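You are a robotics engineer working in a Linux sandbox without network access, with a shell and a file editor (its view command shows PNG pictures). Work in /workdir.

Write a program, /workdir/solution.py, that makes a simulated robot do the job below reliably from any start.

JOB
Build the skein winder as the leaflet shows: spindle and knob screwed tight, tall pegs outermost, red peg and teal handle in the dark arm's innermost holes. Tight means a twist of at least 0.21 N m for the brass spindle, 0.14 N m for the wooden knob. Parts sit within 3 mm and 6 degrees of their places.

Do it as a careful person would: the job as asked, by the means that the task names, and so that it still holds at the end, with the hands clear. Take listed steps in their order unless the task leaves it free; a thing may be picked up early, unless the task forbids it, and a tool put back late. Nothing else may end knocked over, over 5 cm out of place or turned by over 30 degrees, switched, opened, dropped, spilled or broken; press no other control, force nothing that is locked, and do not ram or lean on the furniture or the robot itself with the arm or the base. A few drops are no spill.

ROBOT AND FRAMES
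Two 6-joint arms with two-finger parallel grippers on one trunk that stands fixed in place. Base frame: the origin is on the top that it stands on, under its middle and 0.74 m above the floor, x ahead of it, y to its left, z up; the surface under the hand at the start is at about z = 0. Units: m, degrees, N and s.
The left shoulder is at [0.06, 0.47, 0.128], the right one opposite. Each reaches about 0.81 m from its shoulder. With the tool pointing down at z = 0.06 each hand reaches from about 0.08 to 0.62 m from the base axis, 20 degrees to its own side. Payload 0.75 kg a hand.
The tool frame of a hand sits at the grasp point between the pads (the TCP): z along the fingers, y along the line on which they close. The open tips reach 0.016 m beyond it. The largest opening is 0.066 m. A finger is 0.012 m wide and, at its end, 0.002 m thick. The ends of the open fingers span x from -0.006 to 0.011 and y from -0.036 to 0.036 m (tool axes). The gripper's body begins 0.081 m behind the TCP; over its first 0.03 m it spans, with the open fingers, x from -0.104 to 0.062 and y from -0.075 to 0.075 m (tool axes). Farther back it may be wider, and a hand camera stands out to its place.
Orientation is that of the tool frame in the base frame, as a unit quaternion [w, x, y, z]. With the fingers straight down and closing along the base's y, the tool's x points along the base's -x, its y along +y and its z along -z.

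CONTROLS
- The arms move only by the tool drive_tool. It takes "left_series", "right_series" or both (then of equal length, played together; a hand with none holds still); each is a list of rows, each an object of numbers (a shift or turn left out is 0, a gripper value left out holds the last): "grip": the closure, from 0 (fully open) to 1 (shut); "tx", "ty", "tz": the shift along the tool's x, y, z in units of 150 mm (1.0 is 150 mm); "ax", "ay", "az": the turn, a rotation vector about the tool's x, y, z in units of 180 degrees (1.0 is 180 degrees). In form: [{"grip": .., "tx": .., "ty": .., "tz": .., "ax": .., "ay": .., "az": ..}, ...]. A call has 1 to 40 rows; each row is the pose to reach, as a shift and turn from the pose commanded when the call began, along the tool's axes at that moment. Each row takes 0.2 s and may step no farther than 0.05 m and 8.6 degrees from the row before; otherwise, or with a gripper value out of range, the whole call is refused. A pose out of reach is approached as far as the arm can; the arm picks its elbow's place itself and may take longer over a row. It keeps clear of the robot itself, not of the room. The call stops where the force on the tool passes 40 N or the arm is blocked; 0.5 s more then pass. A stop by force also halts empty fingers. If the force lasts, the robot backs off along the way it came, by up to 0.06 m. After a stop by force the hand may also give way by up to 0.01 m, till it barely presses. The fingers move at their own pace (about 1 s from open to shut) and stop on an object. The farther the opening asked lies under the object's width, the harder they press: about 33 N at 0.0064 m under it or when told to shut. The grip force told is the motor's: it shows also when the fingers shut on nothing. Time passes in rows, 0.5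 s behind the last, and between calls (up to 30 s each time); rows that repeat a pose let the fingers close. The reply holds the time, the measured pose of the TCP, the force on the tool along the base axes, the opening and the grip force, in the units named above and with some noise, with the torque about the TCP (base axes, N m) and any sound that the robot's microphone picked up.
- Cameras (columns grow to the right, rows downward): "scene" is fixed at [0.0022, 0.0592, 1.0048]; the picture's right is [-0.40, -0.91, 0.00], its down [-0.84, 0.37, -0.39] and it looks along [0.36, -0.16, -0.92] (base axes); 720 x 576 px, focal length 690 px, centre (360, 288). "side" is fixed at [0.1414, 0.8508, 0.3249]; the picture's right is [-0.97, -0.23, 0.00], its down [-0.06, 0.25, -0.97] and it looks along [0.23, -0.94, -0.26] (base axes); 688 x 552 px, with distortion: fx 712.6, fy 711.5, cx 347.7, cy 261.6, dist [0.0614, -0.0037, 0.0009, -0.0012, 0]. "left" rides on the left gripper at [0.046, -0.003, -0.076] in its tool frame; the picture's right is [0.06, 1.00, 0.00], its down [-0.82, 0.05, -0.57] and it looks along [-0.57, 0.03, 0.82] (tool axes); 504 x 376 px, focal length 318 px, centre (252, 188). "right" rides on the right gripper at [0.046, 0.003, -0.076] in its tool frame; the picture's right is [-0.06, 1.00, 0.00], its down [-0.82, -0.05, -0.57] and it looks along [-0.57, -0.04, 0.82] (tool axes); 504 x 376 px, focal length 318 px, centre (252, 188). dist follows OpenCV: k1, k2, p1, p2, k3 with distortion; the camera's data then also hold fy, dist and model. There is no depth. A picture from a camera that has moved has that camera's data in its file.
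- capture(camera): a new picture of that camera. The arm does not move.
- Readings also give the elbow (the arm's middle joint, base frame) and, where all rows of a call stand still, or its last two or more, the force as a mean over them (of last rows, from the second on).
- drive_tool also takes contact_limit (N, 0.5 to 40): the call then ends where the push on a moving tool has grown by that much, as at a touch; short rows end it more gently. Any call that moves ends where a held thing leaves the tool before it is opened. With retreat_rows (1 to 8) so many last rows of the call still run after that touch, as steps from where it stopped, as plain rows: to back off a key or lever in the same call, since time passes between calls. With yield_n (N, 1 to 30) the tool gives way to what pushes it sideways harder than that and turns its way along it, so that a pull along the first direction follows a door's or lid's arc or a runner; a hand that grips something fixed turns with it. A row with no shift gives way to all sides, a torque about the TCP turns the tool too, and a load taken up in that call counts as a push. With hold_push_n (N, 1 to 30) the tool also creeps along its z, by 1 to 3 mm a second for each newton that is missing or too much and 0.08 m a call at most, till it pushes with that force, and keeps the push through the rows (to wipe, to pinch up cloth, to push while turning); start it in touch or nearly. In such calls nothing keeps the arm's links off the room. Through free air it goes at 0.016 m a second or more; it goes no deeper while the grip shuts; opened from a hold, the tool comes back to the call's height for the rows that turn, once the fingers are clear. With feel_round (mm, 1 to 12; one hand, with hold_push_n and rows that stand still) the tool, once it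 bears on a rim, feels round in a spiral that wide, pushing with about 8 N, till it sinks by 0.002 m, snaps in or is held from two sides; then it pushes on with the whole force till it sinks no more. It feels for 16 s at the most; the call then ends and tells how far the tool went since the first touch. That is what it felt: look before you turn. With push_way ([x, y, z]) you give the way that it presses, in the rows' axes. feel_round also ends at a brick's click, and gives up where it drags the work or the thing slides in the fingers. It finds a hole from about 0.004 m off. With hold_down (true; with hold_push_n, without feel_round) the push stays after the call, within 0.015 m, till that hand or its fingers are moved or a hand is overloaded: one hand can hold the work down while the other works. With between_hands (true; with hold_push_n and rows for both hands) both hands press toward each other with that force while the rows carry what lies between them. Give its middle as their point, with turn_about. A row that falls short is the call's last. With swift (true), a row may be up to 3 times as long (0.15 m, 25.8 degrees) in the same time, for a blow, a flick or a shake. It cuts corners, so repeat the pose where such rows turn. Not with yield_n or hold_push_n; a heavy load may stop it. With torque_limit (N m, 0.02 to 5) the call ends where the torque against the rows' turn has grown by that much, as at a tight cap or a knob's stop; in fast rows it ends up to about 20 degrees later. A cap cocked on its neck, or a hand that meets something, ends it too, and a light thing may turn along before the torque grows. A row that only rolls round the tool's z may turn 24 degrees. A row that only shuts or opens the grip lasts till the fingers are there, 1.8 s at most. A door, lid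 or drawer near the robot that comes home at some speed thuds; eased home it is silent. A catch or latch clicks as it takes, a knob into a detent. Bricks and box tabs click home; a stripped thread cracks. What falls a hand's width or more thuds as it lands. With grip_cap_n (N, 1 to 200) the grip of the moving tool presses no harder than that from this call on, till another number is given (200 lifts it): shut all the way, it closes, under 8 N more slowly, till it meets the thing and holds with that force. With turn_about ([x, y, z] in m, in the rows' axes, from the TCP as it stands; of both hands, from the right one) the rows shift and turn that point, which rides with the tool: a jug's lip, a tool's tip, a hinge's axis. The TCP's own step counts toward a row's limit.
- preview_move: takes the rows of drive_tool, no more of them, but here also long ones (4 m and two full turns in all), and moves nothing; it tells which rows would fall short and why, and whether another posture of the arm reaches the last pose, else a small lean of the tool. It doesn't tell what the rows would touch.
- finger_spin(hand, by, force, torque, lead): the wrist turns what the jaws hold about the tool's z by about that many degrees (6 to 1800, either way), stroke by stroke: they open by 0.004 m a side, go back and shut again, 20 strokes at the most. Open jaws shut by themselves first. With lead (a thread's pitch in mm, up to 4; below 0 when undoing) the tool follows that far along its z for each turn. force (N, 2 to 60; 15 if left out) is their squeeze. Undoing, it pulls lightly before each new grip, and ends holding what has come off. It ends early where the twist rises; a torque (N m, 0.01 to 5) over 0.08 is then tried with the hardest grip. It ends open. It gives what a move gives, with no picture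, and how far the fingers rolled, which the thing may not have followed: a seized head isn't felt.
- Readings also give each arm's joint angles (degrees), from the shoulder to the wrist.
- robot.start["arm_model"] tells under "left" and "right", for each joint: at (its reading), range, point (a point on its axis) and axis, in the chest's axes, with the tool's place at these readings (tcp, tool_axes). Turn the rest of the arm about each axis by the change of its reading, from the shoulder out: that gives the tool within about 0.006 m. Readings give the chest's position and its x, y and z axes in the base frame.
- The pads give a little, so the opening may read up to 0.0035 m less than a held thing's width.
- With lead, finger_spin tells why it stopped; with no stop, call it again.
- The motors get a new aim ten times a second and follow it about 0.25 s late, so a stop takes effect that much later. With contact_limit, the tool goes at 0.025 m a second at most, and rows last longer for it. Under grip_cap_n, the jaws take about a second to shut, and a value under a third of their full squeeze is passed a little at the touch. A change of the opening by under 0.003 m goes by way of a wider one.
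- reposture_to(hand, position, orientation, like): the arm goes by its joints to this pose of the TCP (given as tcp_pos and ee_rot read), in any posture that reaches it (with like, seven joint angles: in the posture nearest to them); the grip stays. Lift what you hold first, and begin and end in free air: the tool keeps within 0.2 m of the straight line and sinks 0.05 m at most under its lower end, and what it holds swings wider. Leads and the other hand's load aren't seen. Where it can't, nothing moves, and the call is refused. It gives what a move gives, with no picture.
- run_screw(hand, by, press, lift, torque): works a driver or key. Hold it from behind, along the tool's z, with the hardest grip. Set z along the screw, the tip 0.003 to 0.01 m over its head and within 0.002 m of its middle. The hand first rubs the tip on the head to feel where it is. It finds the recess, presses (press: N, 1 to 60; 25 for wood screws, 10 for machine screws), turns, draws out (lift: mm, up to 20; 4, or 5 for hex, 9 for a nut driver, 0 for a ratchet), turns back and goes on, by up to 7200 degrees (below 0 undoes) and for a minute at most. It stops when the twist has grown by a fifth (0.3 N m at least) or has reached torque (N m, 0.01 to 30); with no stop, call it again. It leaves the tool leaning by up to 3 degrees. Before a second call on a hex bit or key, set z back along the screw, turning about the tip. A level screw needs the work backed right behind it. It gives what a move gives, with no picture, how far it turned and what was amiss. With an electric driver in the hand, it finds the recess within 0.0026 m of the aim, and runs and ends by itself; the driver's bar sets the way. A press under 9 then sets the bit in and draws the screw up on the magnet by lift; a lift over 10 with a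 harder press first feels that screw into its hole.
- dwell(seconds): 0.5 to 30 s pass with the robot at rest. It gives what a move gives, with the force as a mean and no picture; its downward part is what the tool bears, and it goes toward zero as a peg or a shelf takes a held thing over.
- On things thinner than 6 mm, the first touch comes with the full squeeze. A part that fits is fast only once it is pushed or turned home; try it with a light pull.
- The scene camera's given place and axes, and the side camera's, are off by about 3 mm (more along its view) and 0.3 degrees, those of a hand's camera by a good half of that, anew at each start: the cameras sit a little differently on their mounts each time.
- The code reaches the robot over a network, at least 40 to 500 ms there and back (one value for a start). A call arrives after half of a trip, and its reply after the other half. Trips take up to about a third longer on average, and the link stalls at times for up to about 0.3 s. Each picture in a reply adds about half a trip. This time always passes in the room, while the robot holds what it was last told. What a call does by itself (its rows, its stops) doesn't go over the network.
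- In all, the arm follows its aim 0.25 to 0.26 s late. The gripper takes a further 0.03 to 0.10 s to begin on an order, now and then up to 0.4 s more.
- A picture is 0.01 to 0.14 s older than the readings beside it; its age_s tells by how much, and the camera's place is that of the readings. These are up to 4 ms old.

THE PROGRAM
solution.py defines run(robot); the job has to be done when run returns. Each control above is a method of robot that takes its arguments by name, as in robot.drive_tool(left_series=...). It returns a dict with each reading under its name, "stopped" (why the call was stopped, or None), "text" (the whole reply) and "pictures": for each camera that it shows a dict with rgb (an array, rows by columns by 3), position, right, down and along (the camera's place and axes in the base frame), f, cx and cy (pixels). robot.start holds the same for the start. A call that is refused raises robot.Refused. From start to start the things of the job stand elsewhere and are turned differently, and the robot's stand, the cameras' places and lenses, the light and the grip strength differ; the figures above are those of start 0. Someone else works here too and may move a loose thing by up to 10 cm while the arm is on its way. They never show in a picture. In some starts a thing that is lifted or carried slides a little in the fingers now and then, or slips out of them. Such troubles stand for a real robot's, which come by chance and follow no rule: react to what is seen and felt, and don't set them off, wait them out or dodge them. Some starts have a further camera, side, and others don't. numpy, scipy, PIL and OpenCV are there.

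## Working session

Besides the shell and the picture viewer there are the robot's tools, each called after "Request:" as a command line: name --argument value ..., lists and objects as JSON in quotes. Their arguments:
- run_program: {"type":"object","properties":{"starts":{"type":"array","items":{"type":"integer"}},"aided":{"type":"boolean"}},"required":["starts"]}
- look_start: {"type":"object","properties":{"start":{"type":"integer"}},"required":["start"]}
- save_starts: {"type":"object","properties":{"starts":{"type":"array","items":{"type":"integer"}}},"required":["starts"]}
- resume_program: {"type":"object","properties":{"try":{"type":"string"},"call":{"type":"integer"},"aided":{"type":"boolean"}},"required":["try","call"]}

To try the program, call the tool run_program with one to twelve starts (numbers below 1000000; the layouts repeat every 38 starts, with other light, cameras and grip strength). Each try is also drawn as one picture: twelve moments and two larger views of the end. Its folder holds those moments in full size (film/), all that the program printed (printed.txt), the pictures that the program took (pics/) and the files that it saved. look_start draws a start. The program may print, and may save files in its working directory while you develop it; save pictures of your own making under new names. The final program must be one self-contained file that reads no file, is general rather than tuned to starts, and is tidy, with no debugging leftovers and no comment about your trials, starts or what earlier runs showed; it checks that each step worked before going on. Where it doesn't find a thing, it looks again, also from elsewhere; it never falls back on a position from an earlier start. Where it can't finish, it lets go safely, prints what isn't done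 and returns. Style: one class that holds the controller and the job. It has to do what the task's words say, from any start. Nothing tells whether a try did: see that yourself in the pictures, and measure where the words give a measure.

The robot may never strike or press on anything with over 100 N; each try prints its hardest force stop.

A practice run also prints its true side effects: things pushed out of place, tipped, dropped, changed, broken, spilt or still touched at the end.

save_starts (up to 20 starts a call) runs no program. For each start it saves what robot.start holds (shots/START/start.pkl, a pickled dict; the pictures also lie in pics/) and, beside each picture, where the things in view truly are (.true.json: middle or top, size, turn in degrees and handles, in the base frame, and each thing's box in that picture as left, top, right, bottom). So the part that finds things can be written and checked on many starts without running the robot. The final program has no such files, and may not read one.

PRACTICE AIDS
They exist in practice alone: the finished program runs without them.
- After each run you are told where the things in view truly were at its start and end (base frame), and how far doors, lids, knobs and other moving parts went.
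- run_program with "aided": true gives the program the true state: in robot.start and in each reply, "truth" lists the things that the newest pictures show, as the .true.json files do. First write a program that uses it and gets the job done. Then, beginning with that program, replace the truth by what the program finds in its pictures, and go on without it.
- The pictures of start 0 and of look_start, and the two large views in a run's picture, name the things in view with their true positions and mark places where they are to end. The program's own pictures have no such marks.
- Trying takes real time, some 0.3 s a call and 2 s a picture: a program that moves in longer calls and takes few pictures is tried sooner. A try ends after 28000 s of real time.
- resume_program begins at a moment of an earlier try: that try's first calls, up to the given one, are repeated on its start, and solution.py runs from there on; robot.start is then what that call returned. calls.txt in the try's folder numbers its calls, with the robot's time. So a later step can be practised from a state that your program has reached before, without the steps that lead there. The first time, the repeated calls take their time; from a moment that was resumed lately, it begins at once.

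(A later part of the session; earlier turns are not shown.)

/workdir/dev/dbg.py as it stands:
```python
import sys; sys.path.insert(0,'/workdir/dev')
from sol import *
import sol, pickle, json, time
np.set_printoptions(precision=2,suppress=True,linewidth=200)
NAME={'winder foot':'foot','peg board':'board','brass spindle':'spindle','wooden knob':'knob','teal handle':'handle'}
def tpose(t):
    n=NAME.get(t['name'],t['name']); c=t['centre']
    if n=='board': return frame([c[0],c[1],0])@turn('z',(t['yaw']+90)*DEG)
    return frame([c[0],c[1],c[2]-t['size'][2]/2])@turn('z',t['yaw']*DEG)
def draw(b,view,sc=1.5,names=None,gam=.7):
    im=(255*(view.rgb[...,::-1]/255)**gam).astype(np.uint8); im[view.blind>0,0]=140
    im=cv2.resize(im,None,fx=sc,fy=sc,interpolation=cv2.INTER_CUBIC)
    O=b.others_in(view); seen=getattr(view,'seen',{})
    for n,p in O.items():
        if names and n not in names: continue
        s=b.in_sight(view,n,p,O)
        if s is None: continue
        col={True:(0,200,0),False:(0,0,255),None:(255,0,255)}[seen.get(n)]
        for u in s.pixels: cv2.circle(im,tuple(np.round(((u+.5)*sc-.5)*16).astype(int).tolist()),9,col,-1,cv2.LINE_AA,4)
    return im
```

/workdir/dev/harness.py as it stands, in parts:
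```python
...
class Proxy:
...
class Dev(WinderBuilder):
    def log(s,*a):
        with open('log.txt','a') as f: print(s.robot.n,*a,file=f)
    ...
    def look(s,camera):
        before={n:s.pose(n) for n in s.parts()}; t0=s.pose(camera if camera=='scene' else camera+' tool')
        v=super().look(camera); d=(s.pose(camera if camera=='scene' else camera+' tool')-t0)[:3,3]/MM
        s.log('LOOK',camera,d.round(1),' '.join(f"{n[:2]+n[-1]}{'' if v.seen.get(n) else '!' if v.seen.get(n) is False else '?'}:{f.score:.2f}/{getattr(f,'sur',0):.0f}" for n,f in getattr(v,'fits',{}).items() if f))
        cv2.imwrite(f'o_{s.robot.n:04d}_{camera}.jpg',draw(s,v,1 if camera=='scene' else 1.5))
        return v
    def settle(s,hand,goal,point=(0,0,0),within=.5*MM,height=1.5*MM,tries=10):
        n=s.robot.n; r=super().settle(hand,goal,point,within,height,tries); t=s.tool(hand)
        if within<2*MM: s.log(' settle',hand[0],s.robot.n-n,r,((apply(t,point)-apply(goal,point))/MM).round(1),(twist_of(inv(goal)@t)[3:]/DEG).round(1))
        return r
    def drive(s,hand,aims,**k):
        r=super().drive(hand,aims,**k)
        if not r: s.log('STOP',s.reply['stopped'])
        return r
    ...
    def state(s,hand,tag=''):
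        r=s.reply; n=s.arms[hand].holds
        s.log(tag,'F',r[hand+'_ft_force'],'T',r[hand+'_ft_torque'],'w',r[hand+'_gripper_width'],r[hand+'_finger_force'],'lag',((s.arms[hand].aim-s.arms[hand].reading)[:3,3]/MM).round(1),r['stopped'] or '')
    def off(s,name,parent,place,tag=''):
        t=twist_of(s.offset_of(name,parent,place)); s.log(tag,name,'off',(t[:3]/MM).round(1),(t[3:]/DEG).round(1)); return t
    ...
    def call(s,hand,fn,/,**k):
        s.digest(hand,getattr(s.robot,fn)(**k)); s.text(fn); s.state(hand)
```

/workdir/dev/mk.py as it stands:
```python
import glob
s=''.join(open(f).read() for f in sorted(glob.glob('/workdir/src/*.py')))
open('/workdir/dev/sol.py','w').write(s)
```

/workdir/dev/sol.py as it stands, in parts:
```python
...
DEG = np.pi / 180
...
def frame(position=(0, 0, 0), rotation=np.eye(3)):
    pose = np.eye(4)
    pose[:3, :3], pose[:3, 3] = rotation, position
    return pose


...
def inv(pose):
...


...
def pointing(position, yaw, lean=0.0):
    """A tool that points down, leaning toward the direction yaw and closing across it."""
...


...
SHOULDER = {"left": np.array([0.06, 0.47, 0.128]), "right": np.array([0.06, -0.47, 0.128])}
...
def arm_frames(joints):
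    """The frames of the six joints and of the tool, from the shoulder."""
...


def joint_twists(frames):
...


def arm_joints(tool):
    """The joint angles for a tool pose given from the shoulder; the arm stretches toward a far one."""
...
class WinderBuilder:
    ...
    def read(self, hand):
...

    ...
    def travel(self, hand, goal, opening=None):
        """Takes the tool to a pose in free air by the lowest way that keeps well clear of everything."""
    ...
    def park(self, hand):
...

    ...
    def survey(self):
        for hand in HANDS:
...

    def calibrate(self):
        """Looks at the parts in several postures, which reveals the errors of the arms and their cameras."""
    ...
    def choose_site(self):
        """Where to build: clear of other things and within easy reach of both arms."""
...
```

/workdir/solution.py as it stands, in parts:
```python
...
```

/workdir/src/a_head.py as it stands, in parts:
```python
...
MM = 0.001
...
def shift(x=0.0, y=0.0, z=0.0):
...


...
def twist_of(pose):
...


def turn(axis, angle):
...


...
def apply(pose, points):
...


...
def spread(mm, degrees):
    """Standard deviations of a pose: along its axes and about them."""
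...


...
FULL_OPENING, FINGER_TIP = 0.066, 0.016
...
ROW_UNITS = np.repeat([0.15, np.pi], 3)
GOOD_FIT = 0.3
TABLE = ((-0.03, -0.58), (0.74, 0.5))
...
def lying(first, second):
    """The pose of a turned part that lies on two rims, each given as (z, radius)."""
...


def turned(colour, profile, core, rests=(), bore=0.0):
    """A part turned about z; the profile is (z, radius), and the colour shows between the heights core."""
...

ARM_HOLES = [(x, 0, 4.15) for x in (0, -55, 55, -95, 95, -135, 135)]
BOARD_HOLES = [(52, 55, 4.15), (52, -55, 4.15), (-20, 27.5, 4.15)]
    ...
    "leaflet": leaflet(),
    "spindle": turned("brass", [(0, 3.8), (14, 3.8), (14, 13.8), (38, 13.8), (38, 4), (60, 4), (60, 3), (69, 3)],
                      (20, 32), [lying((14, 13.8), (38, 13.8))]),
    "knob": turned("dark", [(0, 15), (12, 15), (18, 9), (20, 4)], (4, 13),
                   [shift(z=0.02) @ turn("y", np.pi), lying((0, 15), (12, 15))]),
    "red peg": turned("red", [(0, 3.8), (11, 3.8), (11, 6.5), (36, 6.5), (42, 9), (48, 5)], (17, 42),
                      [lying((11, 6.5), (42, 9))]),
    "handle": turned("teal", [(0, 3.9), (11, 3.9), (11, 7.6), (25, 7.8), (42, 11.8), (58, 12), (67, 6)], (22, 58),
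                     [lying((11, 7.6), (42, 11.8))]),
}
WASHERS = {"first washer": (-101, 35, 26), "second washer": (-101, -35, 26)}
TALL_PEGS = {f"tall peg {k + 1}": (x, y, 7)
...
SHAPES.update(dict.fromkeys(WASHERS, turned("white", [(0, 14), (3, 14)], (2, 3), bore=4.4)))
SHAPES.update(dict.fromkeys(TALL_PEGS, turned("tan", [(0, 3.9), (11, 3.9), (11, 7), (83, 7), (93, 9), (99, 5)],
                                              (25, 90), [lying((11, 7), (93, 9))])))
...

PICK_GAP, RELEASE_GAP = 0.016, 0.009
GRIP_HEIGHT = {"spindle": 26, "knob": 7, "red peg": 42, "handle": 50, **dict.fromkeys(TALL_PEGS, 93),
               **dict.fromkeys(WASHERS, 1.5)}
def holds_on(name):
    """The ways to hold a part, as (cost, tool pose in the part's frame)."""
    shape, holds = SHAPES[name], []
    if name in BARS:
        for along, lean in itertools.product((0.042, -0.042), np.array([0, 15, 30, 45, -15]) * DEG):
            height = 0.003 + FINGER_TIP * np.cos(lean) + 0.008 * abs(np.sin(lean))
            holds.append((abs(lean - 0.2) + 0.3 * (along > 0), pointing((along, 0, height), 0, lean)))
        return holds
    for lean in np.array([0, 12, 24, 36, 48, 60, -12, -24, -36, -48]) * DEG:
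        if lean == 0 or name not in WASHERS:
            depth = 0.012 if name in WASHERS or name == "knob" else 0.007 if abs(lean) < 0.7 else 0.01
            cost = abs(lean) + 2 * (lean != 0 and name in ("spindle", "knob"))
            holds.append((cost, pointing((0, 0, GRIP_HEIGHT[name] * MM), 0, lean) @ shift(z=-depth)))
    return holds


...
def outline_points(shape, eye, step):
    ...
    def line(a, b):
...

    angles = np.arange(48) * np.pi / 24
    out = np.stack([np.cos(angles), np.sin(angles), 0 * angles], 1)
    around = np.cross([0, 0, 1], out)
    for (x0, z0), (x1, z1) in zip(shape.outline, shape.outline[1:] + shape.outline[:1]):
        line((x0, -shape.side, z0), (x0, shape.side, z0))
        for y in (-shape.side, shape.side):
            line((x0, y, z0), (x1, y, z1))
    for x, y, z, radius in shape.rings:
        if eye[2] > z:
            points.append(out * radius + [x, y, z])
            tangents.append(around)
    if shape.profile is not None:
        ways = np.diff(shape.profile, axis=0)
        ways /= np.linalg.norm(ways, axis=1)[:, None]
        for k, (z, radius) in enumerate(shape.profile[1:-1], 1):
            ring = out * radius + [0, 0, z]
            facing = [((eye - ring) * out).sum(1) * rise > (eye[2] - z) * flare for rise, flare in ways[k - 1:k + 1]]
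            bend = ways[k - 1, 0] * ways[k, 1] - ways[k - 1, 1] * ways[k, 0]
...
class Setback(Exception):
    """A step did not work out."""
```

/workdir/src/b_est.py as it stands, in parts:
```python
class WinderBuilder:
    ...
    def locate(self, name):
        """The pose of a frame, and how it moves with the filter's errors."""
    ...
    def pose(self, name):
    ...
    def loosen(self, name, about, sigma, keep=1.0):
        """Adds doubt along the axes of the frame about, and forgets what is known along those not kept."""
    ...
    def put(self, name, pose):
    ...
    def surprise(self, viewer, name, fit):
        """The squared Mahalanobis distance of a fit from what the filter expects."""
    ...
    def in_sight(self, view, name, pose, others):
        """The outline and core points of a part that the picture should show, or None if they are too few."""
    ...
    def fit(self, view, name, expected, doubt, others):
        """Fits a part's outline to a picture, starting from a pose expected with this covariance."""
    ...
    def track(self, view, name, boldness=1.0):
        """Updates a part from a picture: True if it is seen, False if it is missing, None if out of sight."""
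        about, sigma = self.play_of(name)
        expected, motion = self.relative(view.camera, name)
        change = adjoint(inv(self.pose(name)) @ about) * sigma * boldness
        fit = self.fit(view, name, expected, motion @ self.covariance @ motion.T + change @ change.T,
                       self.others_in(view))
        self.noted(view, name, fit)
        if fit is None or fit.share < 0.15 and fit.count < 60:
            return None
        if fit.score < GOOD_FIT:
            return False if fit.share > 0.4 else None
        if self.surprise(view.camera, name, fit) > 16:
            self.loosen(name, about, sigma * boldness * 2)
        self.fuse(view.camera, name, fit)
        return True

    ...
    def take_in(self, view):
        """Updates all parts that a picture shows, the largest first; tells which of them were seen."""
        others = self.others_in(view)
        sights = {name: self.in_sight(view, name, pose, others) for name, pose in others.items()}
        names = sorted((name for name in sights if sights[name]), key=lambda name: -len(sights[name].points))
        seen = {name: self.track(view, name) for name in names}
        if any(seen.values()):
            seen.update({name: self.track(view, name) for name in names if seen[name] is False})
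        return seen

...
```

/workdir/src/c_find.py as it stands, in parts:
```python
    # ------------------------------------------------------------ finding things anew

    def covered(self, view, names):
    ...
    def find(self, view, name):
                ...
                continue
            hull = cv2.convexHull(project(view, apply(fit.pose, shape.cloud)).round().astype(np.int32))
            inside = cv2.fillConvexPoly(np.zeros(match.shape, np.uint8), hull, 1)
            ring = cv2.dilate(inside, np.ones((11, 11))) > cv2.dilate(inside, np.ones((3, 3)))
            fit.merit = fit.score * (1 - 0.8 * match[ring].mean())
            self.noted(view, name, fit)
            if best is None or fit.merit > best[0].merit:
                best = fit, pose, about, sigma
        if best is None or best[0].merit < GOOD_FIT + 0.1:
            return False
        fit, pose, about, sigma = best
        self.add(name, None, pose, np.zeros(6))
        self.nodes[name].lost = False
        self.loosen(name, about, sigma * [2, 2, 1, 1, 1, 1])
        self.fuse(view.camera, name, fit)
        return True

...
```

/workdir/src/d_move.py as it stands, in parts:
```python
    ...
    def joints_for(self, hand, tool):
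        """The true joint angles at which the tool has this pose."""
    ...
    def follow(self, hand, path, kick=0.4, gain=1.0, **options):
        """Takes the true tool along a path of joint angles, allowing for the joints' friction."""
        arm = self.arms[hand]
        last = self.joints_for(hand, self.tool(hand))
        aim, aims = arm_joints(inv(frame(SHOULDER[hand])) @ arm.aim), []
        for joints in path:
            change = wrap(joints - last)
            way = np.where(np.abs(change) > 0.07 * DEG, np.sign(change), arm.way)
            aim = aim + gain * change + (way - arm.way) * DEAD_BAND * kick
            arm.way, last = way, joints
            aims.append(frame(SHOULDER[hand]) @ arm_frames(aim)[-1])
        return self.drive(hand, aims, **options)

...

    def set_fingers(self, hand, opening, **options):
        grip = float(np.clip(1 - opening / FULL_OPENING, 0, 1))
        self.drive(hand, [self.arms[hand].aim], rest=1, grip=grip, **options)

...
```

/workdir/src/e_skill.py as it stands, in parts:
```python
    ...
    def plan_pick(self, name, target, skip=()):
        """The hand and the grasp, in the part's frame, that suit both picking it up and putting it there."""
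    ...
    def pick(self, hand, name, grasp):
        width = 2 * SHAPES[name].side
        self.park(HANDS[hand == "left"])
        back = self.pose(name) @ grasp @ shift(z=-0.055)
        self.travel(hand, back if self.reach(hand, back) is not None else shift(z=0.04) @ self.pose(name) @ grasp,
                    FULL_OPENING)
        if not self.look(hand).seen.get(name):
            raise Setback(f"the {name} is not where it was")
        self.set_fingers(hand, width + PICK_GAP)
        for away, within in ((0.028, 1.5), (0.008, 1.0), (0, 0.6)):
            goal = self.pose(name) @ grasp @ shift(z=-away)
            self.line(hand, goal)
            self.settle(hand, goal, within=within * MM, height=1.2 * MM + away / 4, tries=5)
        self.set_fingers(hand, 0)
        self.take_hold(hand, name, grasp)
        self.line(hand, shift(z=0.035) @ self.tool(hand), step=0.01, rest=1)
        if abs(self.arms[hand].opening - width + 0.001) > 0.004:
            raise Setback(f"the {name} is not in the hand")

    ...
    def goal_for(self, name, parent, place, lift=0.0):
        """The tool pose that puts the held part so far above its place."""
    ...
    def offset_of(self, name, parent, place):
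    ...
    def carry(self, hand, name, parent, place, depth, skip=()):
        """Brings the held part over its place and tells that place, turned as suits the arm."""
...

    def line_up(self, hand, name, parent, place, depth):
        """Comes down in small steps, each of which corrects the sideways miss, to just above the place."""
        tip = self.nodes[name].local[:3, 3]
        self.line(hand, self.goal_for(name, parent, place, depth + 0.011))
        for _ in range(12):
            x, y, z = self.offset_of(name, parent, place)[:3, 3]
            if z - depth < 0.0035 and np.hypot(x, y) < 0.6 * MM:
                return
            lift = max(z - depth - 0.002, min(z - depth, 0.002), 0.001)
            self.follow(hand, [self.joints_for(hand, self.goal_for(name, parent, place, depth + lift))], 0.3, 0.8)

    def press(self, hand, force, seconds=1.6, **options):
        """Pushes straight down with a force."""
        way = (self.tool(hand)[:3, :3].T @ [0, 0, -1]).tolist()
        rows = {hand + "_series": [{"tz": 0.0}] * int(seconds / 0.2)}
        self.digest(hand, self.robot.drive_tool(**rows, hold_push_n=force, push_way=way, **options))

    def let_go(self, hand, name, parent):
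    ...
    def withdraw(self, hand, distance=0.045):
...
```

View /workdir/dev/v.png

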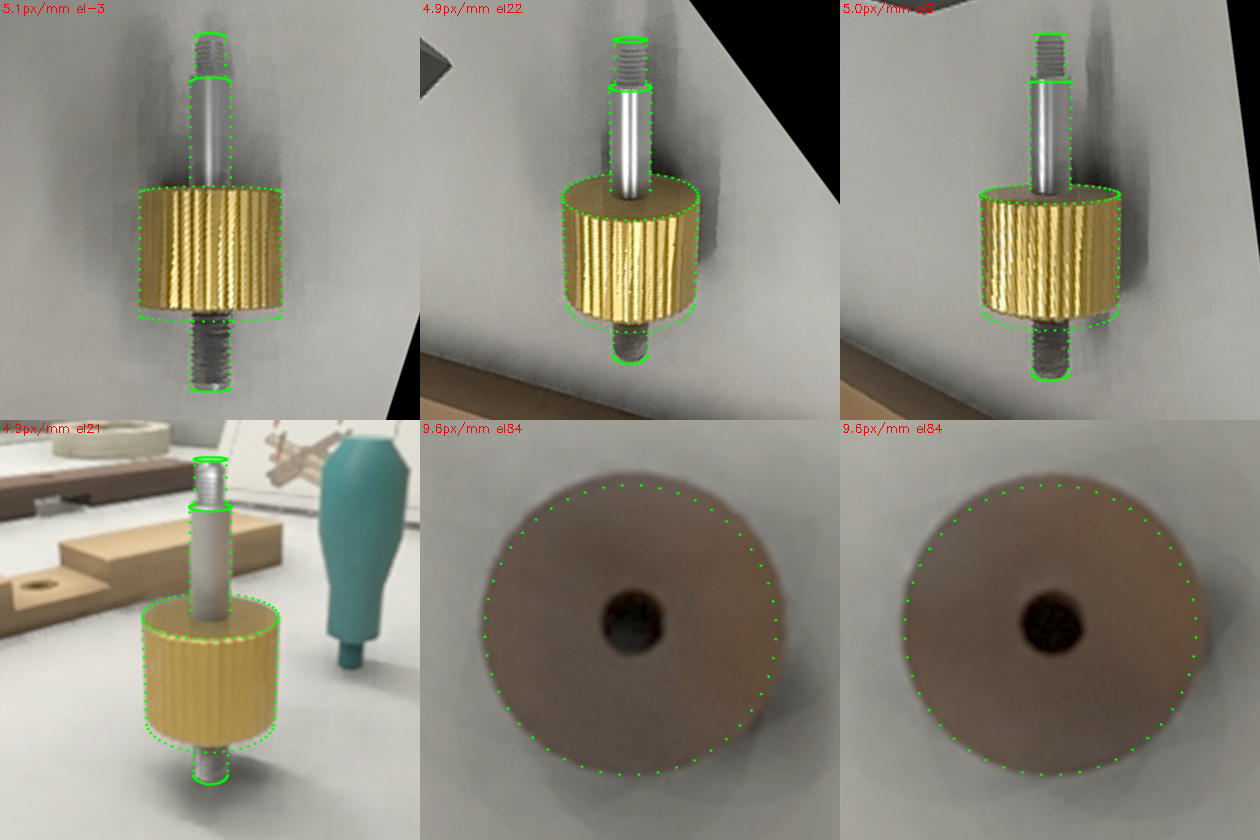

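```bash
cd /workdir/dev; python3 zoom.py 19:red:0 2:red:2 3:ha:0 2:ha:2 7:kn:2 19:kn:2 2:tall:2 19:tall:5 19:first:2; python3 -c "
import cv2; im=cv2.imread('v.png'); cv2.imwrite('v.png',im)"
```

```text
(no output)
```

View /workdir/dev/v.png

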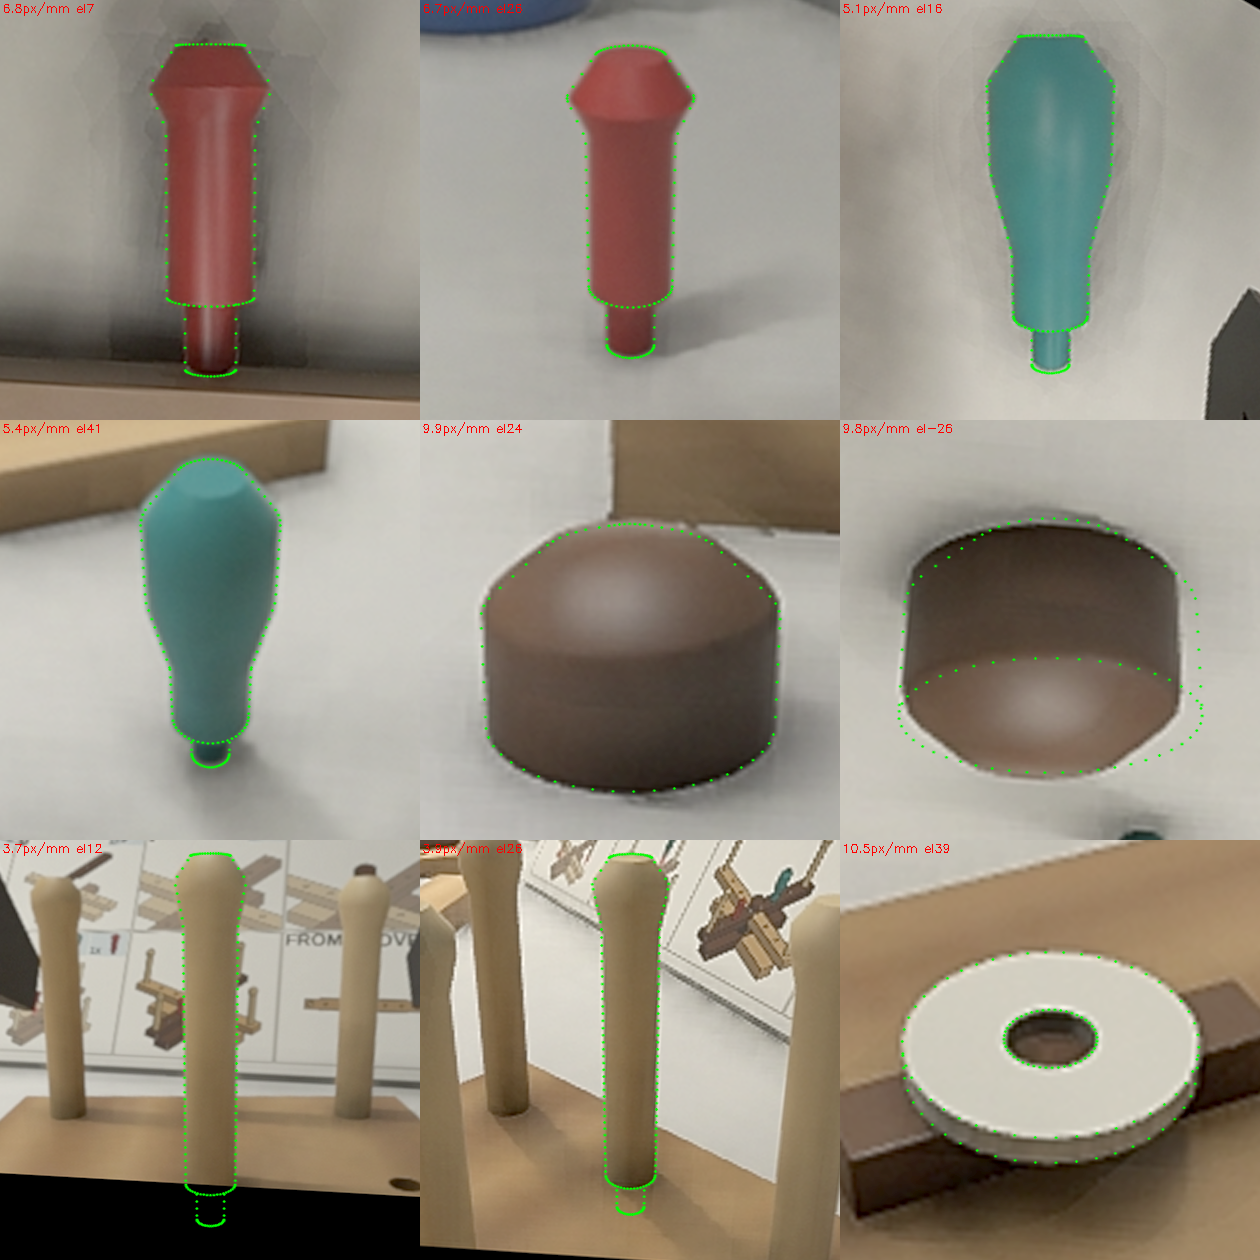

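```bash
cd /workdir; python3 - <<'E'
import re
p='src/a_head.py'; s=open(p).read()
s=s.replace('''turned("brass", [(0, 3.8), (14, 3.8), (14, 13.8), (38, 13.8), (38, 4), (60, 4), (60, 3), (69, 3)],
                      (20, 32), [lying((14, 13.8), (38, 13.8))]),''','''turned("brass", [(0, 3), (1, 3.8), (16, 3.8), (16, 13.7), (38, 13.7), (38, 3.9), (60.5, 3.9), (60.5, 3),
                                (68, 3), (69, 2.3)], (21, 33), [lying((16, 13.7), (38, 13.7))]),''')
s=s.replace('[(0, 3.8), (11, 3.8), (11, 6.5)','PIN + [(11, 6.5)').replace('[(0, 3.9), (11, 3.9), (11, 7.6)','PIN + [(11, 7.6)').replace('[(0, 3.9), (11, 3.9), (11, 7),','PIN + [(11, 7),')
s=s.replace('ARM_HOLES = [','PIN = [(0, 3), (1, 3.8), (11, 3.8)]\nARM_HOLES = [',1)
s=s.replace('''        if eye[2] > z:
            points.append(out * radius''','''        if (eye[2] > z) == (z > 0):
            points.append(out * radius''')
s=s.replace('WASHERS = {"first','SHAPES["knob"].rings = [(0, 0, 0, 3.1 * MM)]\nWASHERS = {"first',1)
s=s.replace('"spindle": 26','"spindle": 27')
open(p,'w').write(s)
E
ls runs/007_start0 runs/009_start0 runs/008_start1; head -c 1500 runs/009_start0/solution.py 2>/dev/null; sed -n 60,75p runs/010_start4/calls.log | cut -c1-700
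```

```text
runs/007_start0:
calls.txt
film
film.png
log.pkl
pics
printed.txt
solution.py

runs/008_start1:
calls.txt
film
film.png
log.pkl
pics
printed.txt
solution.py

runs/009_start0:
calls.txt
film
film.png
log.pkl
pics
printed.txt
solution.py
import sys; sys.path.insert(0,'/workdir/dev')
from base0 import *
def run(robot):
    b=B(robot)
    b.go('right',[0.36,-0.45,0.22],down(0),v=False)
    b.go('left',[0.15,0.12,0.13],down(-75),v=False)
    for g in(0,.3,.6,.8,1):
        b.go('left',b.cmd['left'][0],grip=g,hold=4,v=False); b.cap('left'); print(g,b.last['left_gripper_width'],b.last['left_finger_force'])
    b.go('left',b.cmd['left'][0],grip=0,hold=4,v=False)
    R=Rz(np.radians(-90))@down(0,90)
    b.go('left',[0.25,-0.02,0.25],down(-70,45),v=False)
    b.go('left',[0.25,-0.1,0.3],R,v=False); b.cap('scene')
    b.go('left',[0.25,-0.1,0.3],R@Rz(np.pi/2),v=False); b.cap('scene')
    b.save()
right_ft_torque: [-0.03, 0.07, -0.01]
right_gripper_width: 0.0659
right_finger_force: 0.1
right_joint angles: [8.3, -29.7, 0.0, 110.0, 0.2, 99.2, 8.0]
right_elbow: [-0.0349, -0.4862, 0.4193]
left joints allow a turn about the tool's z of: [170.0, -170.0]
chest position: [-0.0, -0.0001, 0.1281]
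chest axes: [[1.0, 0.0, 0.0], [0.0, 1.0, 0.0], [0.0, 0.0, 1.0]]
5 drive_tool {'left_series': 1} :: t: 27.6
left_tcp_pos: [0.2954, 0.2745, 0.2039]
left_ee_rot: [0.001, 0.347, 0.938, -0.001]
left_ft_force: [4.4, -3.6, 0.2]
left_ft_torque: [-0.06, -0.24, 0.01]
left_gripper_width: 0.066
left_finger_force: 0.0
left_joint angles: [39.6, -9.9, 0.0, 105.7, 0.1, 84.0, -1.0]
```

```bash
cd /workdir; cat > solution.py <<'E'
import sys; sys.path.insert(0,'/workdir/dev')
from harness import *
def run(robot):
    b=Dev(Proxy(robot)); h='right'; arm=b.arms[h]
    b.park('left'); b.travel(h,pointing([.3,-.05,.16],1.0))
    for j,d,n in ((4,.06,18),(0,.04,16),(3,.08,16),(2,.1,16),(1,.2,16)):
        aim=arm_joints(inv(frame(SHOULDER[h]))@arm.aim); p0=arm.reading[:3,3].copy()
        tw=joint_twists(arm_frames(arm.joints))[:,j]; v=tw[:3]+np.cross(tw[3:],p0-SHOULDER[h]); L=np.linalg.norm(v); v/=L
        for sg in (1,-1,1):
            out=[]
            for k in range(n):
                aim[j]+=sg*d*DEG; p=arm.reading[:3,3].copy()
                b.drive(h,[frame(SHOULDER[h])@arm_frames(aim)[-1]]); out.append((arm.reading[:3,3]-p)@v/MM*sg)
            b.log('j',j,'step mm %.2f'%(d*DEG*L/MM),' '.join('%.1f'%x for x in out))
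E
cd dev; python3 mk.py
```

```text
(no output)
```

Request:
run_program --starts '[4]' --aided true

```text
start 4: the program ran to its end; ended at 226 s after 250 calls; force stops 0; side effects: none; picture: runs/017_start4/film.png
truly, at the start (base frame, m): winder foot middle [0.356, 0.017, 0.01], turned 179.0 degrees; cross foot middle [0.373, 0.125, 0.01], turned -21.0 degrees; nylon washer middle [0.227, -0.241, 0.028], turned -95.0 degrees; nylon washer middle [0.221, -0.311, 0.028], turned -95.0 degrees; pale arm middle [0.331, 0.236, 0.008], turned -4.0 degrees; dark arm middle [0.433, 0.331, 0.008], turned 2.0 degrees; tall peg middle [0.441, -0.238, 0.057], turned -95.0 degrees; tall peg middle [0.436, -0.293, 0.057], turned -95.0 degrees; tall peg middle [0.432, -0.348, 0.057], turned -95.0 degrees; tall peg middle [0.377, -0.288, 0.057], turned -95.0 degrees; red peg middle [0.459, -0.055, 0.024], turned 87.0 degrees; teal handle middle [0.22, -0.125, 0.034], turned 71.0 degrees; brass spindle middle [0.229, 0.117, 0.034], turned -81.0 degrees; wooden knob middle [0.441, -0.142, 0.01], turned 117.0 degrees; peg board middle [0.324, -0.284, 0.013], turned -95.0 degrees; skein winder leaflet middle [0.639, -0.033, 0.133], turned -93.0 degrees
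truly, at the end (base frame, m): winder foot middle [0.356, 0.017, 0.01], turned 179.0 degrees; cross foot middle [0.373, 0.125, 0.01], turned -21.0 degrees; nylon washer middle [0.227, -0.241, 0.028], turned -95.0 degrees; nylon washer middle [0.221, -0.311, 0.028], turned -95.0 degrees; pale arm middle [0.331, 0.236, 0.008], turned -4.0 degrees; dark arm middle [0.433, 0.331, 0.008], turned 2.0 degrees; tall peg middle [0.441, -0.238, 0.057], turned -95.0 degrees; tall peg middle [0.436, -0.293, 0.057], turned -95.0 degrees; tall peg middle [0.432, -0.348, 0.057], turned -95.0 degrees; tall peg middle [0.377, -0.288, 0.057], turned -95.0 degrees; red peg middle [0.459, -0.055, 0.024], turned 87.0 degrees; teal handle middle [0.22, -0.125, 0.034], turned 71.0 degrees; brass spindle middle [0.229, 0.117, 0.034], turned -81.0 degrees; wooden knob middle [0.441, -0.142, 0.01], turned 117.0 degrees; roof frame middle [0.298, 0.477, 0.025], turned -90.0 degrees; yellow bird middle [0.388, 0.503, 0.04], turned -90.0 degrees
```

```bash
cd /workdir; dev/lg 017 | sed 's/-0\.0/0/g; s/ 0\.0/ 0/g'
```

```text
22 j 4 step mm 0.21 1.1 0.1 0 0.1 0 1.3 0 0.1 0 0 0.1 0.3 0.1 1.6 0 0 0 0.1
40 j 4 step mm 0.21 0 -0.1 0 0 0 0 0.1 1.0 0 0 0 0.1 0 0 0 1.8 0 0
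58 j 4 step mm 0.21 0 0 0 0.1 0 0 0.1 0.1 0 0.1 3.1 0 -0.1 -0.1 -0.2 -0.1 0.1 0
74 j 0 step mm 0.33 0 0 0 0.8 0.1 0 0 0.9 0 0 0.1 0.8 0 0.1 0.1 1.0
90 j 0 step mm 0.33 -0.1 0 0 0 0 0 0 0.2 0 0 1.1 0 0.1 0.2 0.1 0.3
106 j 0 step mm 0.33 0 -0.1 0 0 0 0 0 0.1 0 0 0 1.1 0.1 0 0.1 1.0
122 j 3 step mm 0.28 0.2 0 0.8 0.1 -0.3 0.4 0 2.0 0 0 0 0.4 0.4 0.2 0 1.6
138 j 3 step mm 0.28 0 0 0 0.1 0.9 0.1 0.1 0.1 2.3 0 -0.1 0 0 1.1 0 0
154 j 3 step mm 0.28 0 0 0 0 0.2 0.1 0 1.8 0 0 0 0 0 0 0.1 1.7
170 j 2 step mm 0.63 0 0.7 0.2 0.5 0 0.1 0.9 0.1 2.5 0.2 0.1 0.2 2.0 0.1 0.7 0.1
186 j 2 step mm 0.63 -0.1 0 -0.1 0 0.1 1.0 0.1 1.8 -0.5 0.2 0.7 1.2 0.2 1.5 0.2 0.4
202 j 2 step mm 0.63 -0.1 -0.2 0 -0.1 1.5 0.1 0.4 0.1 1.7 0.1 0.1 1.8 0 0.3 0.8 1.4
218 j 1 step mm 1.66 0 -0.1 0.1 0.5 0.6 4.9 0.1 0.2 5.0 0 0.6 5.2 -0.1 0.1 0.4 4.4
234 j 1 step mm 1.66 0 0.1 0 0.1 0.1 0.1 0 0.1 3.6 0.1 1.1 1.4 0.3 4.0 0.2 4.7
250 j 1 step mm 1.66 0.4 -0.5 -0.1 -0.1 0.1 0 0.1 3.6 2.8 0.2 2.5 0.1 1.4 0.9 0.4 1.7
```

```bash
cd /workdir; grep LOOK runs/016_start3/log.txt | sed -E 's/ +/ /g' | cut -c1-230
```

```text
3 LOOK scene [0. 0. 0.] 
6 LOOK left [-2.5 1.5 0.5] pam:0.84/1 bod:0.80/2 fot:0.74/5 hae:0.72/4 fir:0.77/3 ser:0.77/1 knb:0.93/3 let?:0.85/1 crt?:0.81/4
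8 LOOK left [-0.6 -0.7 1.6] crt:0.87/0 let?:0.15/12 fot?:0.92/6
11 LOOK left [ 1.3 1.1 -1.3] fot:0.69/2 hae:0.64/2 bod:0.90/7 let:0.75/8 ta3:0.74/1 ta1:0.80/1 ta2:0.77/3 ta4:0.87/1 crt?:0.79/10 spe:0.38/8
14 LOOK left [ 1.2 0.1 -0.8] bod:0.85/2 fot:0.82/8 crt:0.95/5 let:0.79/7 spe:0.51/1 fir:0.69/4 ta2:0.74/1 ser:0.56/0 ta1:0.86/1
17 LOOK left [-0.5 -0.7 0. ] pam:0.76/2 fot:0.70/8 hae:0.70/6 knb:0.91/2 bod?:0.63/3
22 LOOK right [-4.9 3.2 1.3] bod:0.84/3 let:0.78/10 fir:0.88/2 ta1:0.46/1 ta3:0.79/0 ta2:0.80/1 knb:0.89/10 ta4:0.82/2 crt?:0.93/3
24 LOOK right [ 2.9 -2. -2.7] pam:0.94/1 fot:0.87/1 crt:0.93/5 hae:0.78/7
27 LOOK right [0. 0.6 0.1] bod:0.80/5 fir:0.95/9 ta1:0.78/1 ta3:0.84/2 ta2:0.80/1 let:0.83/30 ser?:0.69/1
29 LOOK right [ 0.9 -0. 0.2] fot:0.78/0 bod:0.89/2 let:0.94/5 hae:0.77/2 ta2:0.88/1 ta3:0.81/1 crt?:0.89/1 ta4:0.78/1 spe:0.63/1 ta1:0.92/1 knb:0.69/0
31 LOOK right [ 0.8 -0. -1. ] bod:0.71/1 ta1:0.72/1 ta2:0.81/4 ta4:0.83/3 spe:0.74/10 let?:0.97/4
36 LOOK right [ 0.5 -0.4 -1.2] spe:0.50/9 ta4:0.80/9 bod?:0.83/5 ta3:0.71/1
39 LOOK right [ 0.6 -0.1 -0.8] let:0.66/13 spe:0.72/7 bod:0.92/6 ta4:0.77/2 crt:0.88/6 ta3:0.79/1 ta2:0.85/1
41 LOOK right [ 0.3 -0.2 0.2] spe:0.57/1 bod:0.97/4 ta4:0.74/2 ta3:0.90/1 let?:0.26/6
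44 LOOK right [0.2 0.1 0.2] pam:0.91/1 reg:0.94/2
46 LOOK right [-0.1 -0.4 0. ] reg:0.89/2
49 LOOK right [0.4 0.4 0.6] fot:0.75/3 let:0.80/23 reg:0.83/3 bod:0.81/5 fir:0.69/1 crt:0.77/3 knb:0.90/2 ta2:0.90/1 ta1:0.90/0 hae:0.92/2
53 LOOK right [-0.1 -0.3 0.2] fot:0.84/6 pam?:0.00/0 hae:0.74/2
56 LOOK right [-0.4 0.1 -0.4] pam!:0.00/0 fot:0.81/2 dam:0.87/5 hae:0.70/2
58 LOOK right [-0.5 -0.5 -1.3] fot:0.81/5 crt:0.92/5 pam?:0.00/0 dam:0.79/5 hae:0.66/3 let?:0.56/1
60 LOOK right [-0.1 -0.1 -0.5] fot:0.81/5 hae:0.68/3 bod:0.61/3 knb:0.97/1 pam?:0.00/0
62 LOOK right [-0. 0.1 -0.4] pam!:0.00/0 dam:0.82/3 fot:0.90/0 knb:0.65/5 hae:0.82/1 bod?:0.69/2
64 LOOK right [-0.2 -0.2 -0.3] fot:0.80/5 crt:0.90/3 dam:0.75/2 hae:0.78/0 knb:0.77/6 let?:0.21/183 bod?:0.69/2 pam?:0.00/0
66 LOOK right [ 0.2 -0.1 -0.1] bod:0.75/1 ta2:0.74/1 ta3:0.82/1 let:0.99/15 ta1:0.69/1 fot?:0.85/2 ta4:0.66/1
68 LOOK right [ 0.4 0.4 -0.2] fot:0.87/2 crt:0.87/5 dam:0.78/2 ta1:0.78/1 bod:0.78/1 fir:0.81/2 let:0.47/12 ta2:0.67/1 ta4:0.72/5 ta3:0.51/6 pam?:0.00/0 ser:0.66/3 hae:0.80/2
70 LOOK right [ 0.8 -0.1 0.4] bod:0.92/2 let:0.98/13 ta1:0.78/2 ta4:0.80/2 ta2:0.82/1 spe:0.56/6
73 LOOK right [ 0. 0.5 -0.4] bod:0.70/1 let:0.87/190 ta2:0.85/2 ta3:0.76/2 ta4:0.70/4 ta1:0.84/2
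75 LOOK right [ 0.1 0.1 -0.2] crt:0.87/3 let:0.66/79 bod:0.80/1 ta3:0.44/1 fot:0.88/2 dam:0.79/2 ta4:0.64/4 ta1:0.77/5 ta2:0.88/0
77 LOOK right [ 0.3 0.5 -0.2] let:0.91/10 bod:0.92/5 ta3:0.77/2 ta4:0.75/2 ta2:0.85/1 fot:0.84/4 ta1:0.83/4 crt?:0.00/0 dam?:0.00/0 spe?:0.64/5
79 LOOK right [ 0.1 -0.1 -0.7] bod:0.77/1 fot:0.85/7 fir:0.98/2 ser:0.76/3
81 LOOK right [-0.3 0.1 -0.4] pam!:0.00/0 bod:0.77/1 dam:0.78/3 fir:0.92/1 fot:0.64/1 knb:0.86/5 hae:0.87/1 crt?:0.37/1
83 LOOK right [ 0. 0.1 -0.3] fot:0.85/5 bod:0.80/1 crt:0.89/4 fir:0.90/0 let:0.62/5 ser:0.94/0
```

```bash
cd /workdir; python3 - <<'E'
p='src/b_est.py'; s=open(p).read()
s=s.replace('''        if fit.score < GOOD_FIT:
            return False if fit.share > 0.4 else None
        if self.surprise(view.camera, name, fit) > 16:
            self.loosen(name, about, sigma * boldness * 2)
''','''        moved = self.surprise(view.camera, name, fit) > 16
        if fit.score < GOOD_FIT + 0.15 * moved:
            return False if fit.share > 0.4 else None
        if moved:
            self.loosen(name, about, sigma * boldness * 2)
''')
s=s.replace('''place, others) for name, pose in others.items()}''','XX')
s=s.replace('''        sights = {name: self.in_sight(view, name, pose, others) for name, pose in others.items()}
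''','''        sights = {name: self.in_sight(view, name, pose, others) for name, pose in others.items() if name != "leaflet"}
''')
open(p,'w').write(s)
p='src/a_head.py'; s=open(p).read()
s=s.replace('GOOD_FIT = 0.3','GOOD_FIT = 0.45')
s=s.replace('for along, lean in itertools.product((0.042, -0.042), np.array([0, 15, 30, 45, -15]) * DEG):','for along, lean in itertools.product((0.036, -0.036), np.array([0, 15, 30, 45, -15]) * DEG):')
s=s.replace('holds.append((abs(lean - 0.2) + 0.3 * (along > 0), ','holds.append((abs(lean) + 0.3 * (along < 0), ')
s=s.replace('height = 0.003 + FINGER_TIP','height = 0.004 + FINGER_TIP')
s=s.replace('''PICK_GAP, RELEASE_GAP =''','''SEARCH = [0.55 * MM * np.sqrt(k) * np.array([np.cos(2.4 * k), np.sin(2.4 * k)]) for k in range(2, 20)]
PICK_GAP, RELEASE_GAP =''')
open(p,'w').write(s)
p='src/c_find.py'; s=open(p).read()
s=s.replace('best[0].merit < GOOD_FIT + 0.1','best[0].merit < GOOD_FIT - 0.05')
s=s.replace('''    # ------------------------------------------------------------ finding''','''
    # ------------------------------------------------------------ finding''',1) if not s.startswith('\n') else s
open(p,'w').write(s)
p='src/d_move.py'; s=open(p).read()
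s=s.replace('''    def set_fingers(''','''    def turns_to(self, hand, goal, point):
        """Turns of four joints that take a carried point to its place at the goal, and how far each moves it.

        Waist and wrist see to the sideways miss and the heading, the shoulder to the height."""
        tool = self.tool(hand)
        spot = apply(tool, point)
        twists = self.locate(hand)[1][:, self.nodes[hand + " joints"].rows]
        effects = np.vstack([twists[:3] + np.cross(twists[3:].T, spot).T, twists[5] * 0.04])
        miss = np.r_[apply(goal, point) - spot, twist_of(goal @ inv(tool))[5] * 0.04]
        levers = np.linalg.norm(effects, axis=0)
        third = max((4, 3, 2), key=lambda k: abs(np.linalg.det(effects[:, [0, 1, k, 5]])) / levers[k] * (k + 4))
        turns = np.zeros(6)
        turns[[0, 1, third, 5]] = np.linalg.solve(effects[:, [0, 1, third, 5]], miss)
        return turns, np.abs(turns) * levers

    def trim(self, hand, goal, point, within=0.35 * MM, tries=12):
        """Sets waist and wrist so that the shoulder alone, which spoils no aim, can finish the move."""
        for _ in range(tries):
            turns, ways = self.turns_to(hand, goal, point)
            wanted = (ways > within) & (np.arange(6) != 1)
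            if not wanted.any() or not self.follow(hand, [self.joints_for(hand, self.tool(hand)) + turns * wanted]):
                return

    def dip(self, hand, distance):
        """Lowers the tool by the shoulder alone."""
        tool = self.tool(hand)
        turn_ = distance / np.hypot(*(tool[:3, 3] - SHOULDER[hand])[:2])
        joints = self.joints_for(hand, tool)
        steps = np.linspace(0, turn_, int(abs(distance) / 0.004) + 2)[1:]
        return self.follow(hand, [joints + [0, step, 0, 0, 0, 0] for step in steps])

    def set_fingers(''')
s=s.replace('way = np.where(np.abs(change) > 0.07 * DEG','way = np.where(np.abs(change) > 0.03 * DEG')
open(p,'w').write(s)
p='src/e_skill.py'; s=open(p).read()
a=s.index('    def line_up('); b=s.index('    def press(')
s=s[:a]+'''    def lag(self, hand):
        """How far the tool is above its command."""
        return (self.arms[hand].reading - self.arms[hand].aim)[2, 3]

    def seat(self, hand, name, parent, place, gate, floor=0.0, push=0.012):
        """Lowers the held part from gate to floor, feeling round wherever it bears on a rim."""
        tip = self.nodes[name].local[:3, 3]
        self.line(hand, self.goal_for(name, parent, place, gate + 0.008), step=0.004)
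        free = self.lag(hand)
        self.trim(hand, self.goal_for(name, parent, place, gate), tip)
        self.step_note("trimmed", hand, name, parent, place, free)
        self.dip(hand, self.offset_of(name, parent, place)[2, 3] - gate + 0.006)
        spots = iter(SEARCH)
        for _ in range(60):
            self.step_note("", hand, name, parent, place, free)
            x, y, z = self.offset_of(name, parent, place)[:3, 3]
            slack = push - (self.lag(hand) - free)
            if slack > 0.002:
                if z > gate - 0.003:
                    self.dip(hand, min(slack + 0.001, 0.006))
                else:
                    self.line(hand, shift(z=-min(slack + 0.001, 0.008)) @ self.tool(hand), step=0.004)
            elif z < floor + 0.003:
                return True
            else:
                spot = next(spots, None)
                if spot is None:
                    return False
                self.trim(hand, self.goal_for(name, parent, place @ shift(*spot), z), tip, tries=2)
        return False

    def step_note(self, *a):
        pass

'''+s[b:]
s=s.replace('''        for away, within in ((0.028, 1.5), (0.008, 1.0), (0, 0.6)):
            goal = self.pose(name) @ grasp @ shift(z=-away)
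            self.line(hand, goal)
            self.settle(hand, goal, within=within * MM, height=1.2 * MM + away / 4, tries=5)
''','''        for away in (0.028, 0.01, 0):
            goal = self.pose(name) @ grasp @ shift(z=-away)
            self.line(hand, goal, step=0.006)
            self.settle(hand, goal, within=2 * MM, height=2 * MM + away / 4, tries=3)
        self.trim(hand, shift(z=(self.tool(hand) - goal)[2, 3]) @ goal, [0, 0, 0.008], within=0.5 * MM, tries=6)
''')
open(p,'w').write(s)
E
cat >> dev/harness.py <<'E'
    def step_note(s,tag,hand,name,parent,place,free):
        t=twist_of(s.offset_of(name,parent,place)); r=s.reply
        s.log(' .',tag,(t[:3]/MM).round(1),(t[3:]/DEG).round(1),'pre %.0f'%((s.lag(hand)-free)/MM),'Fz',r[hand+'_ft_force'][2])
E
cat > solution.py <<'E'
import sys; sys.path.insert(0,'/workdir/dev')
from harness import *
def put_in(b,n,par,place,gate,skip,floor=0,push=.012,reps=1):
    hand,g=b.plan_pick(n,b.pose(par)@place,skip); b.log('PART',n,hand,g[:3,3],g[:3,2])
    b.pick(hand,n,g); b.look(hand); b.state(hand)
    place=b.carry(hand,n,par,place,gate+.01,skip)
    for k in range(reps+3):
        b.look(hand); n0=b.robot.n
        ok=b.seat(hand,n,par,place,gate,floor,push); b.off(n,par,place,f'SEAT {ok} {b.robot.n-n0}')
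        if ok and k>=reps-1: return hand,place
        b.line(hand,b.goal_for(n,par,place@shift(*b.offset_of(n,par,place)[:2,3]),gate+.025),step=.008,rest=1)
        b.loosen('foot',b.pose('foot'),spread((1,1,0),(0,0,.7)))
    raise Setback(n)
def done(b,hand,n,par,place):
    b.let_go(hand,n,par); b.loosen('foot',b.pose('foot'),spread((2,2,0),(0,0,1))); b.put(n,b.pose(par)@place); b.loosen(n,b.pose(n),spread(.4,.3),0); b.withdraw(hand); b.look(hand); b.off(n,par,place,'DONE')
def run(robot):
    b=Dev(Proxy(robot))
    b.log('missing',b.survey()); b.calibrate()
    site=b.choose_site()
    hand,g=b.plan_pick('foot',site); b.pick(hand,'foot',g)
    place=b.carry(hand,'foot',None,site,0)
    b.line(hand,b.goal_for('foot',None,place,.003)); b.line(hand,b.goal_for('foot',None,place,-.005))
    b.let_go(hand,'foot',None); b.put('foot',place); b.loosen('foot',place,spread((2,2,.05),(.02,.02,1)),0); b.withdraw(hand); b.look(hand)
    n='cross foot'
    hand,place=put_in(b,n,'foot',turn('z',np.pi/2),.01,['foot'],push=.009,reps=3); done(b,hand,n,'foot',place)
    n='spindle'; par='cross foot'
    hand,place=put_in(b,n,par,shift(z=.004),.016,['foot',par],floor=.006,reps=3)
    b.call(hand,'finger_spin',hand=hand,by=360,lead=1.25,torque=.3); b.off(n,par,place); b.look(hand)
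    b.call(hand,'finger_spin',hand=hand,by=1500,lead=1.25,torque=.3); b.off(n,par,place)
    b.let_go(hand,n,par); b.loosen('foot',b.pose('foot'),spread((2,2,0),(0,0,5))); b.loosen(n,b.pose(n),spread(2,1)); b.withdraw(hand); b.look(hand); b.off(n,par,place)
E
cd dev; python3 mk.py
```

```text
(no output)
```

Request:
run_program --starts '[4]' --aided true

```text
start 4: the program crashed; ended at 140 s after 58 calls; force stops 0; side effects: none; picture: runs/018_start4/film.png
truly, at the start (base frame, m): winder foot middle [0.356, 0.017, 0.01], turned 179.0 degrees; cross foot middle [0.373, 0.125, 0.01], turned -21.0 degrees; nylon washer middle [0.227, -0.241, 0.028], turned -95.0 degrees; nylon washer middle [0.221, -0.311, 0.028], turned -95.0 degrees; pale arm middle [0.331, 0.236, 0.008], turned -4.0 degrees; dark arm middle [0.433, 0.331, 0.008], turned 2.0 degrees; tall peg middle [0.441, -0.238, 0.057], turned -95.0 degrees; tall peg middle [0.436, -0.293, 0.057], turned -95.0 degrees; tall peg middle [0.432, -0.348, 0.057], turned -95.0 degrees; tall peg middle [0.377, -0.288, 0.057], turned -95.0 degrees; red peg middle [0.459, -0.055, 0.024], turned 87.0 degrees; teal handle middle [0.22, -0.125, 0.034], turned 71.0 degrees; brass spindle middle [0.229, 0.117, 0.034], turned -81.0 degrees; wooden knob middle [0.441, -0.142, 0.01], turned 117.0 degrees; peg board middle [0.324, -0.284, 0.013], turned -95.0 degrees; skein winder leaflet middle [0.639, -0.033, 0.133], turned -93.0 degrees
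truly, at the end (base frame, m): winder foot middle [0.209, -0.025, 0.01], turned 50.0 degrees; cross foot middle [0.373, 0.125, 0.01], turned -21.0 degrees; nylon washer middle [0.227, -0.241, 0.028], turned -95.0 degrees; nylon washer middle [0.221, -0.311, 0.028], turned -95.0 degrees; pale arm middle [0.331, 0.236, 0.008], turned -4.0 degrees; dark arm middle [0.433, 0.331, 0.008], turned 2.0 degrees; tall peg middle [0.441, -0.238, 0.057], turned -95.0 degrees; tall peg middle [0.436, -0.293, 0.057], turned -95.0 degrees; tall peg middle [0.432, -0.348, 0.057], turned -95.0 degrees; tall peg middle [0.377, -0.288, 0.057], turned -95.0 degrees; red peg middle [0.459, -0.055, 0.024], turned 87.0 degrees; teal handle middle [0.22, -0.125, 0.034], turned 71.0 degrees; brass spindle middle [0.229, 0.117, 0.034], turned -81.0 degrees; wooden knob middle [0.441, -0.142, 0.01], turned 117.0 degrees; roof frame middle [0.298, 0.477, 0.025], turned -90.0 degrees; yellow bird middle [0.388, 0.503, 0.04], turned -90.0 degrees
Traceback (most recent call last):
  File "solution.py", line 25, in run
    hand,place=put_in(b,n,'foot',turn('z',np.pi/2),.01,['foot'],push=.009,reps=3); done(b,hand,n,'foot',place)
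               ~~~~~~^^^^^^^^^^^^^^^^^^^^^^^^^^^^^^^^^^^^^^^^^^^^^^^^^^^^^^^^^^^^
  File "solution.py", line 4, in put_in
    hand,g=b.plan_pick(n,b.pose(par)@place,skip); b.log('PART',n,hand,g[:3,3],g[:3,2])
                                                                      ~^^^^^^
TypeError: 'NoneType' object is not subscriptable
```

```bash
cd /workdir; W=170 dev/lg 018 45
```

```text
58 LOOK right [-0.7 -0.3 0.2] fot:0.85/0 crt:0.82/1
```

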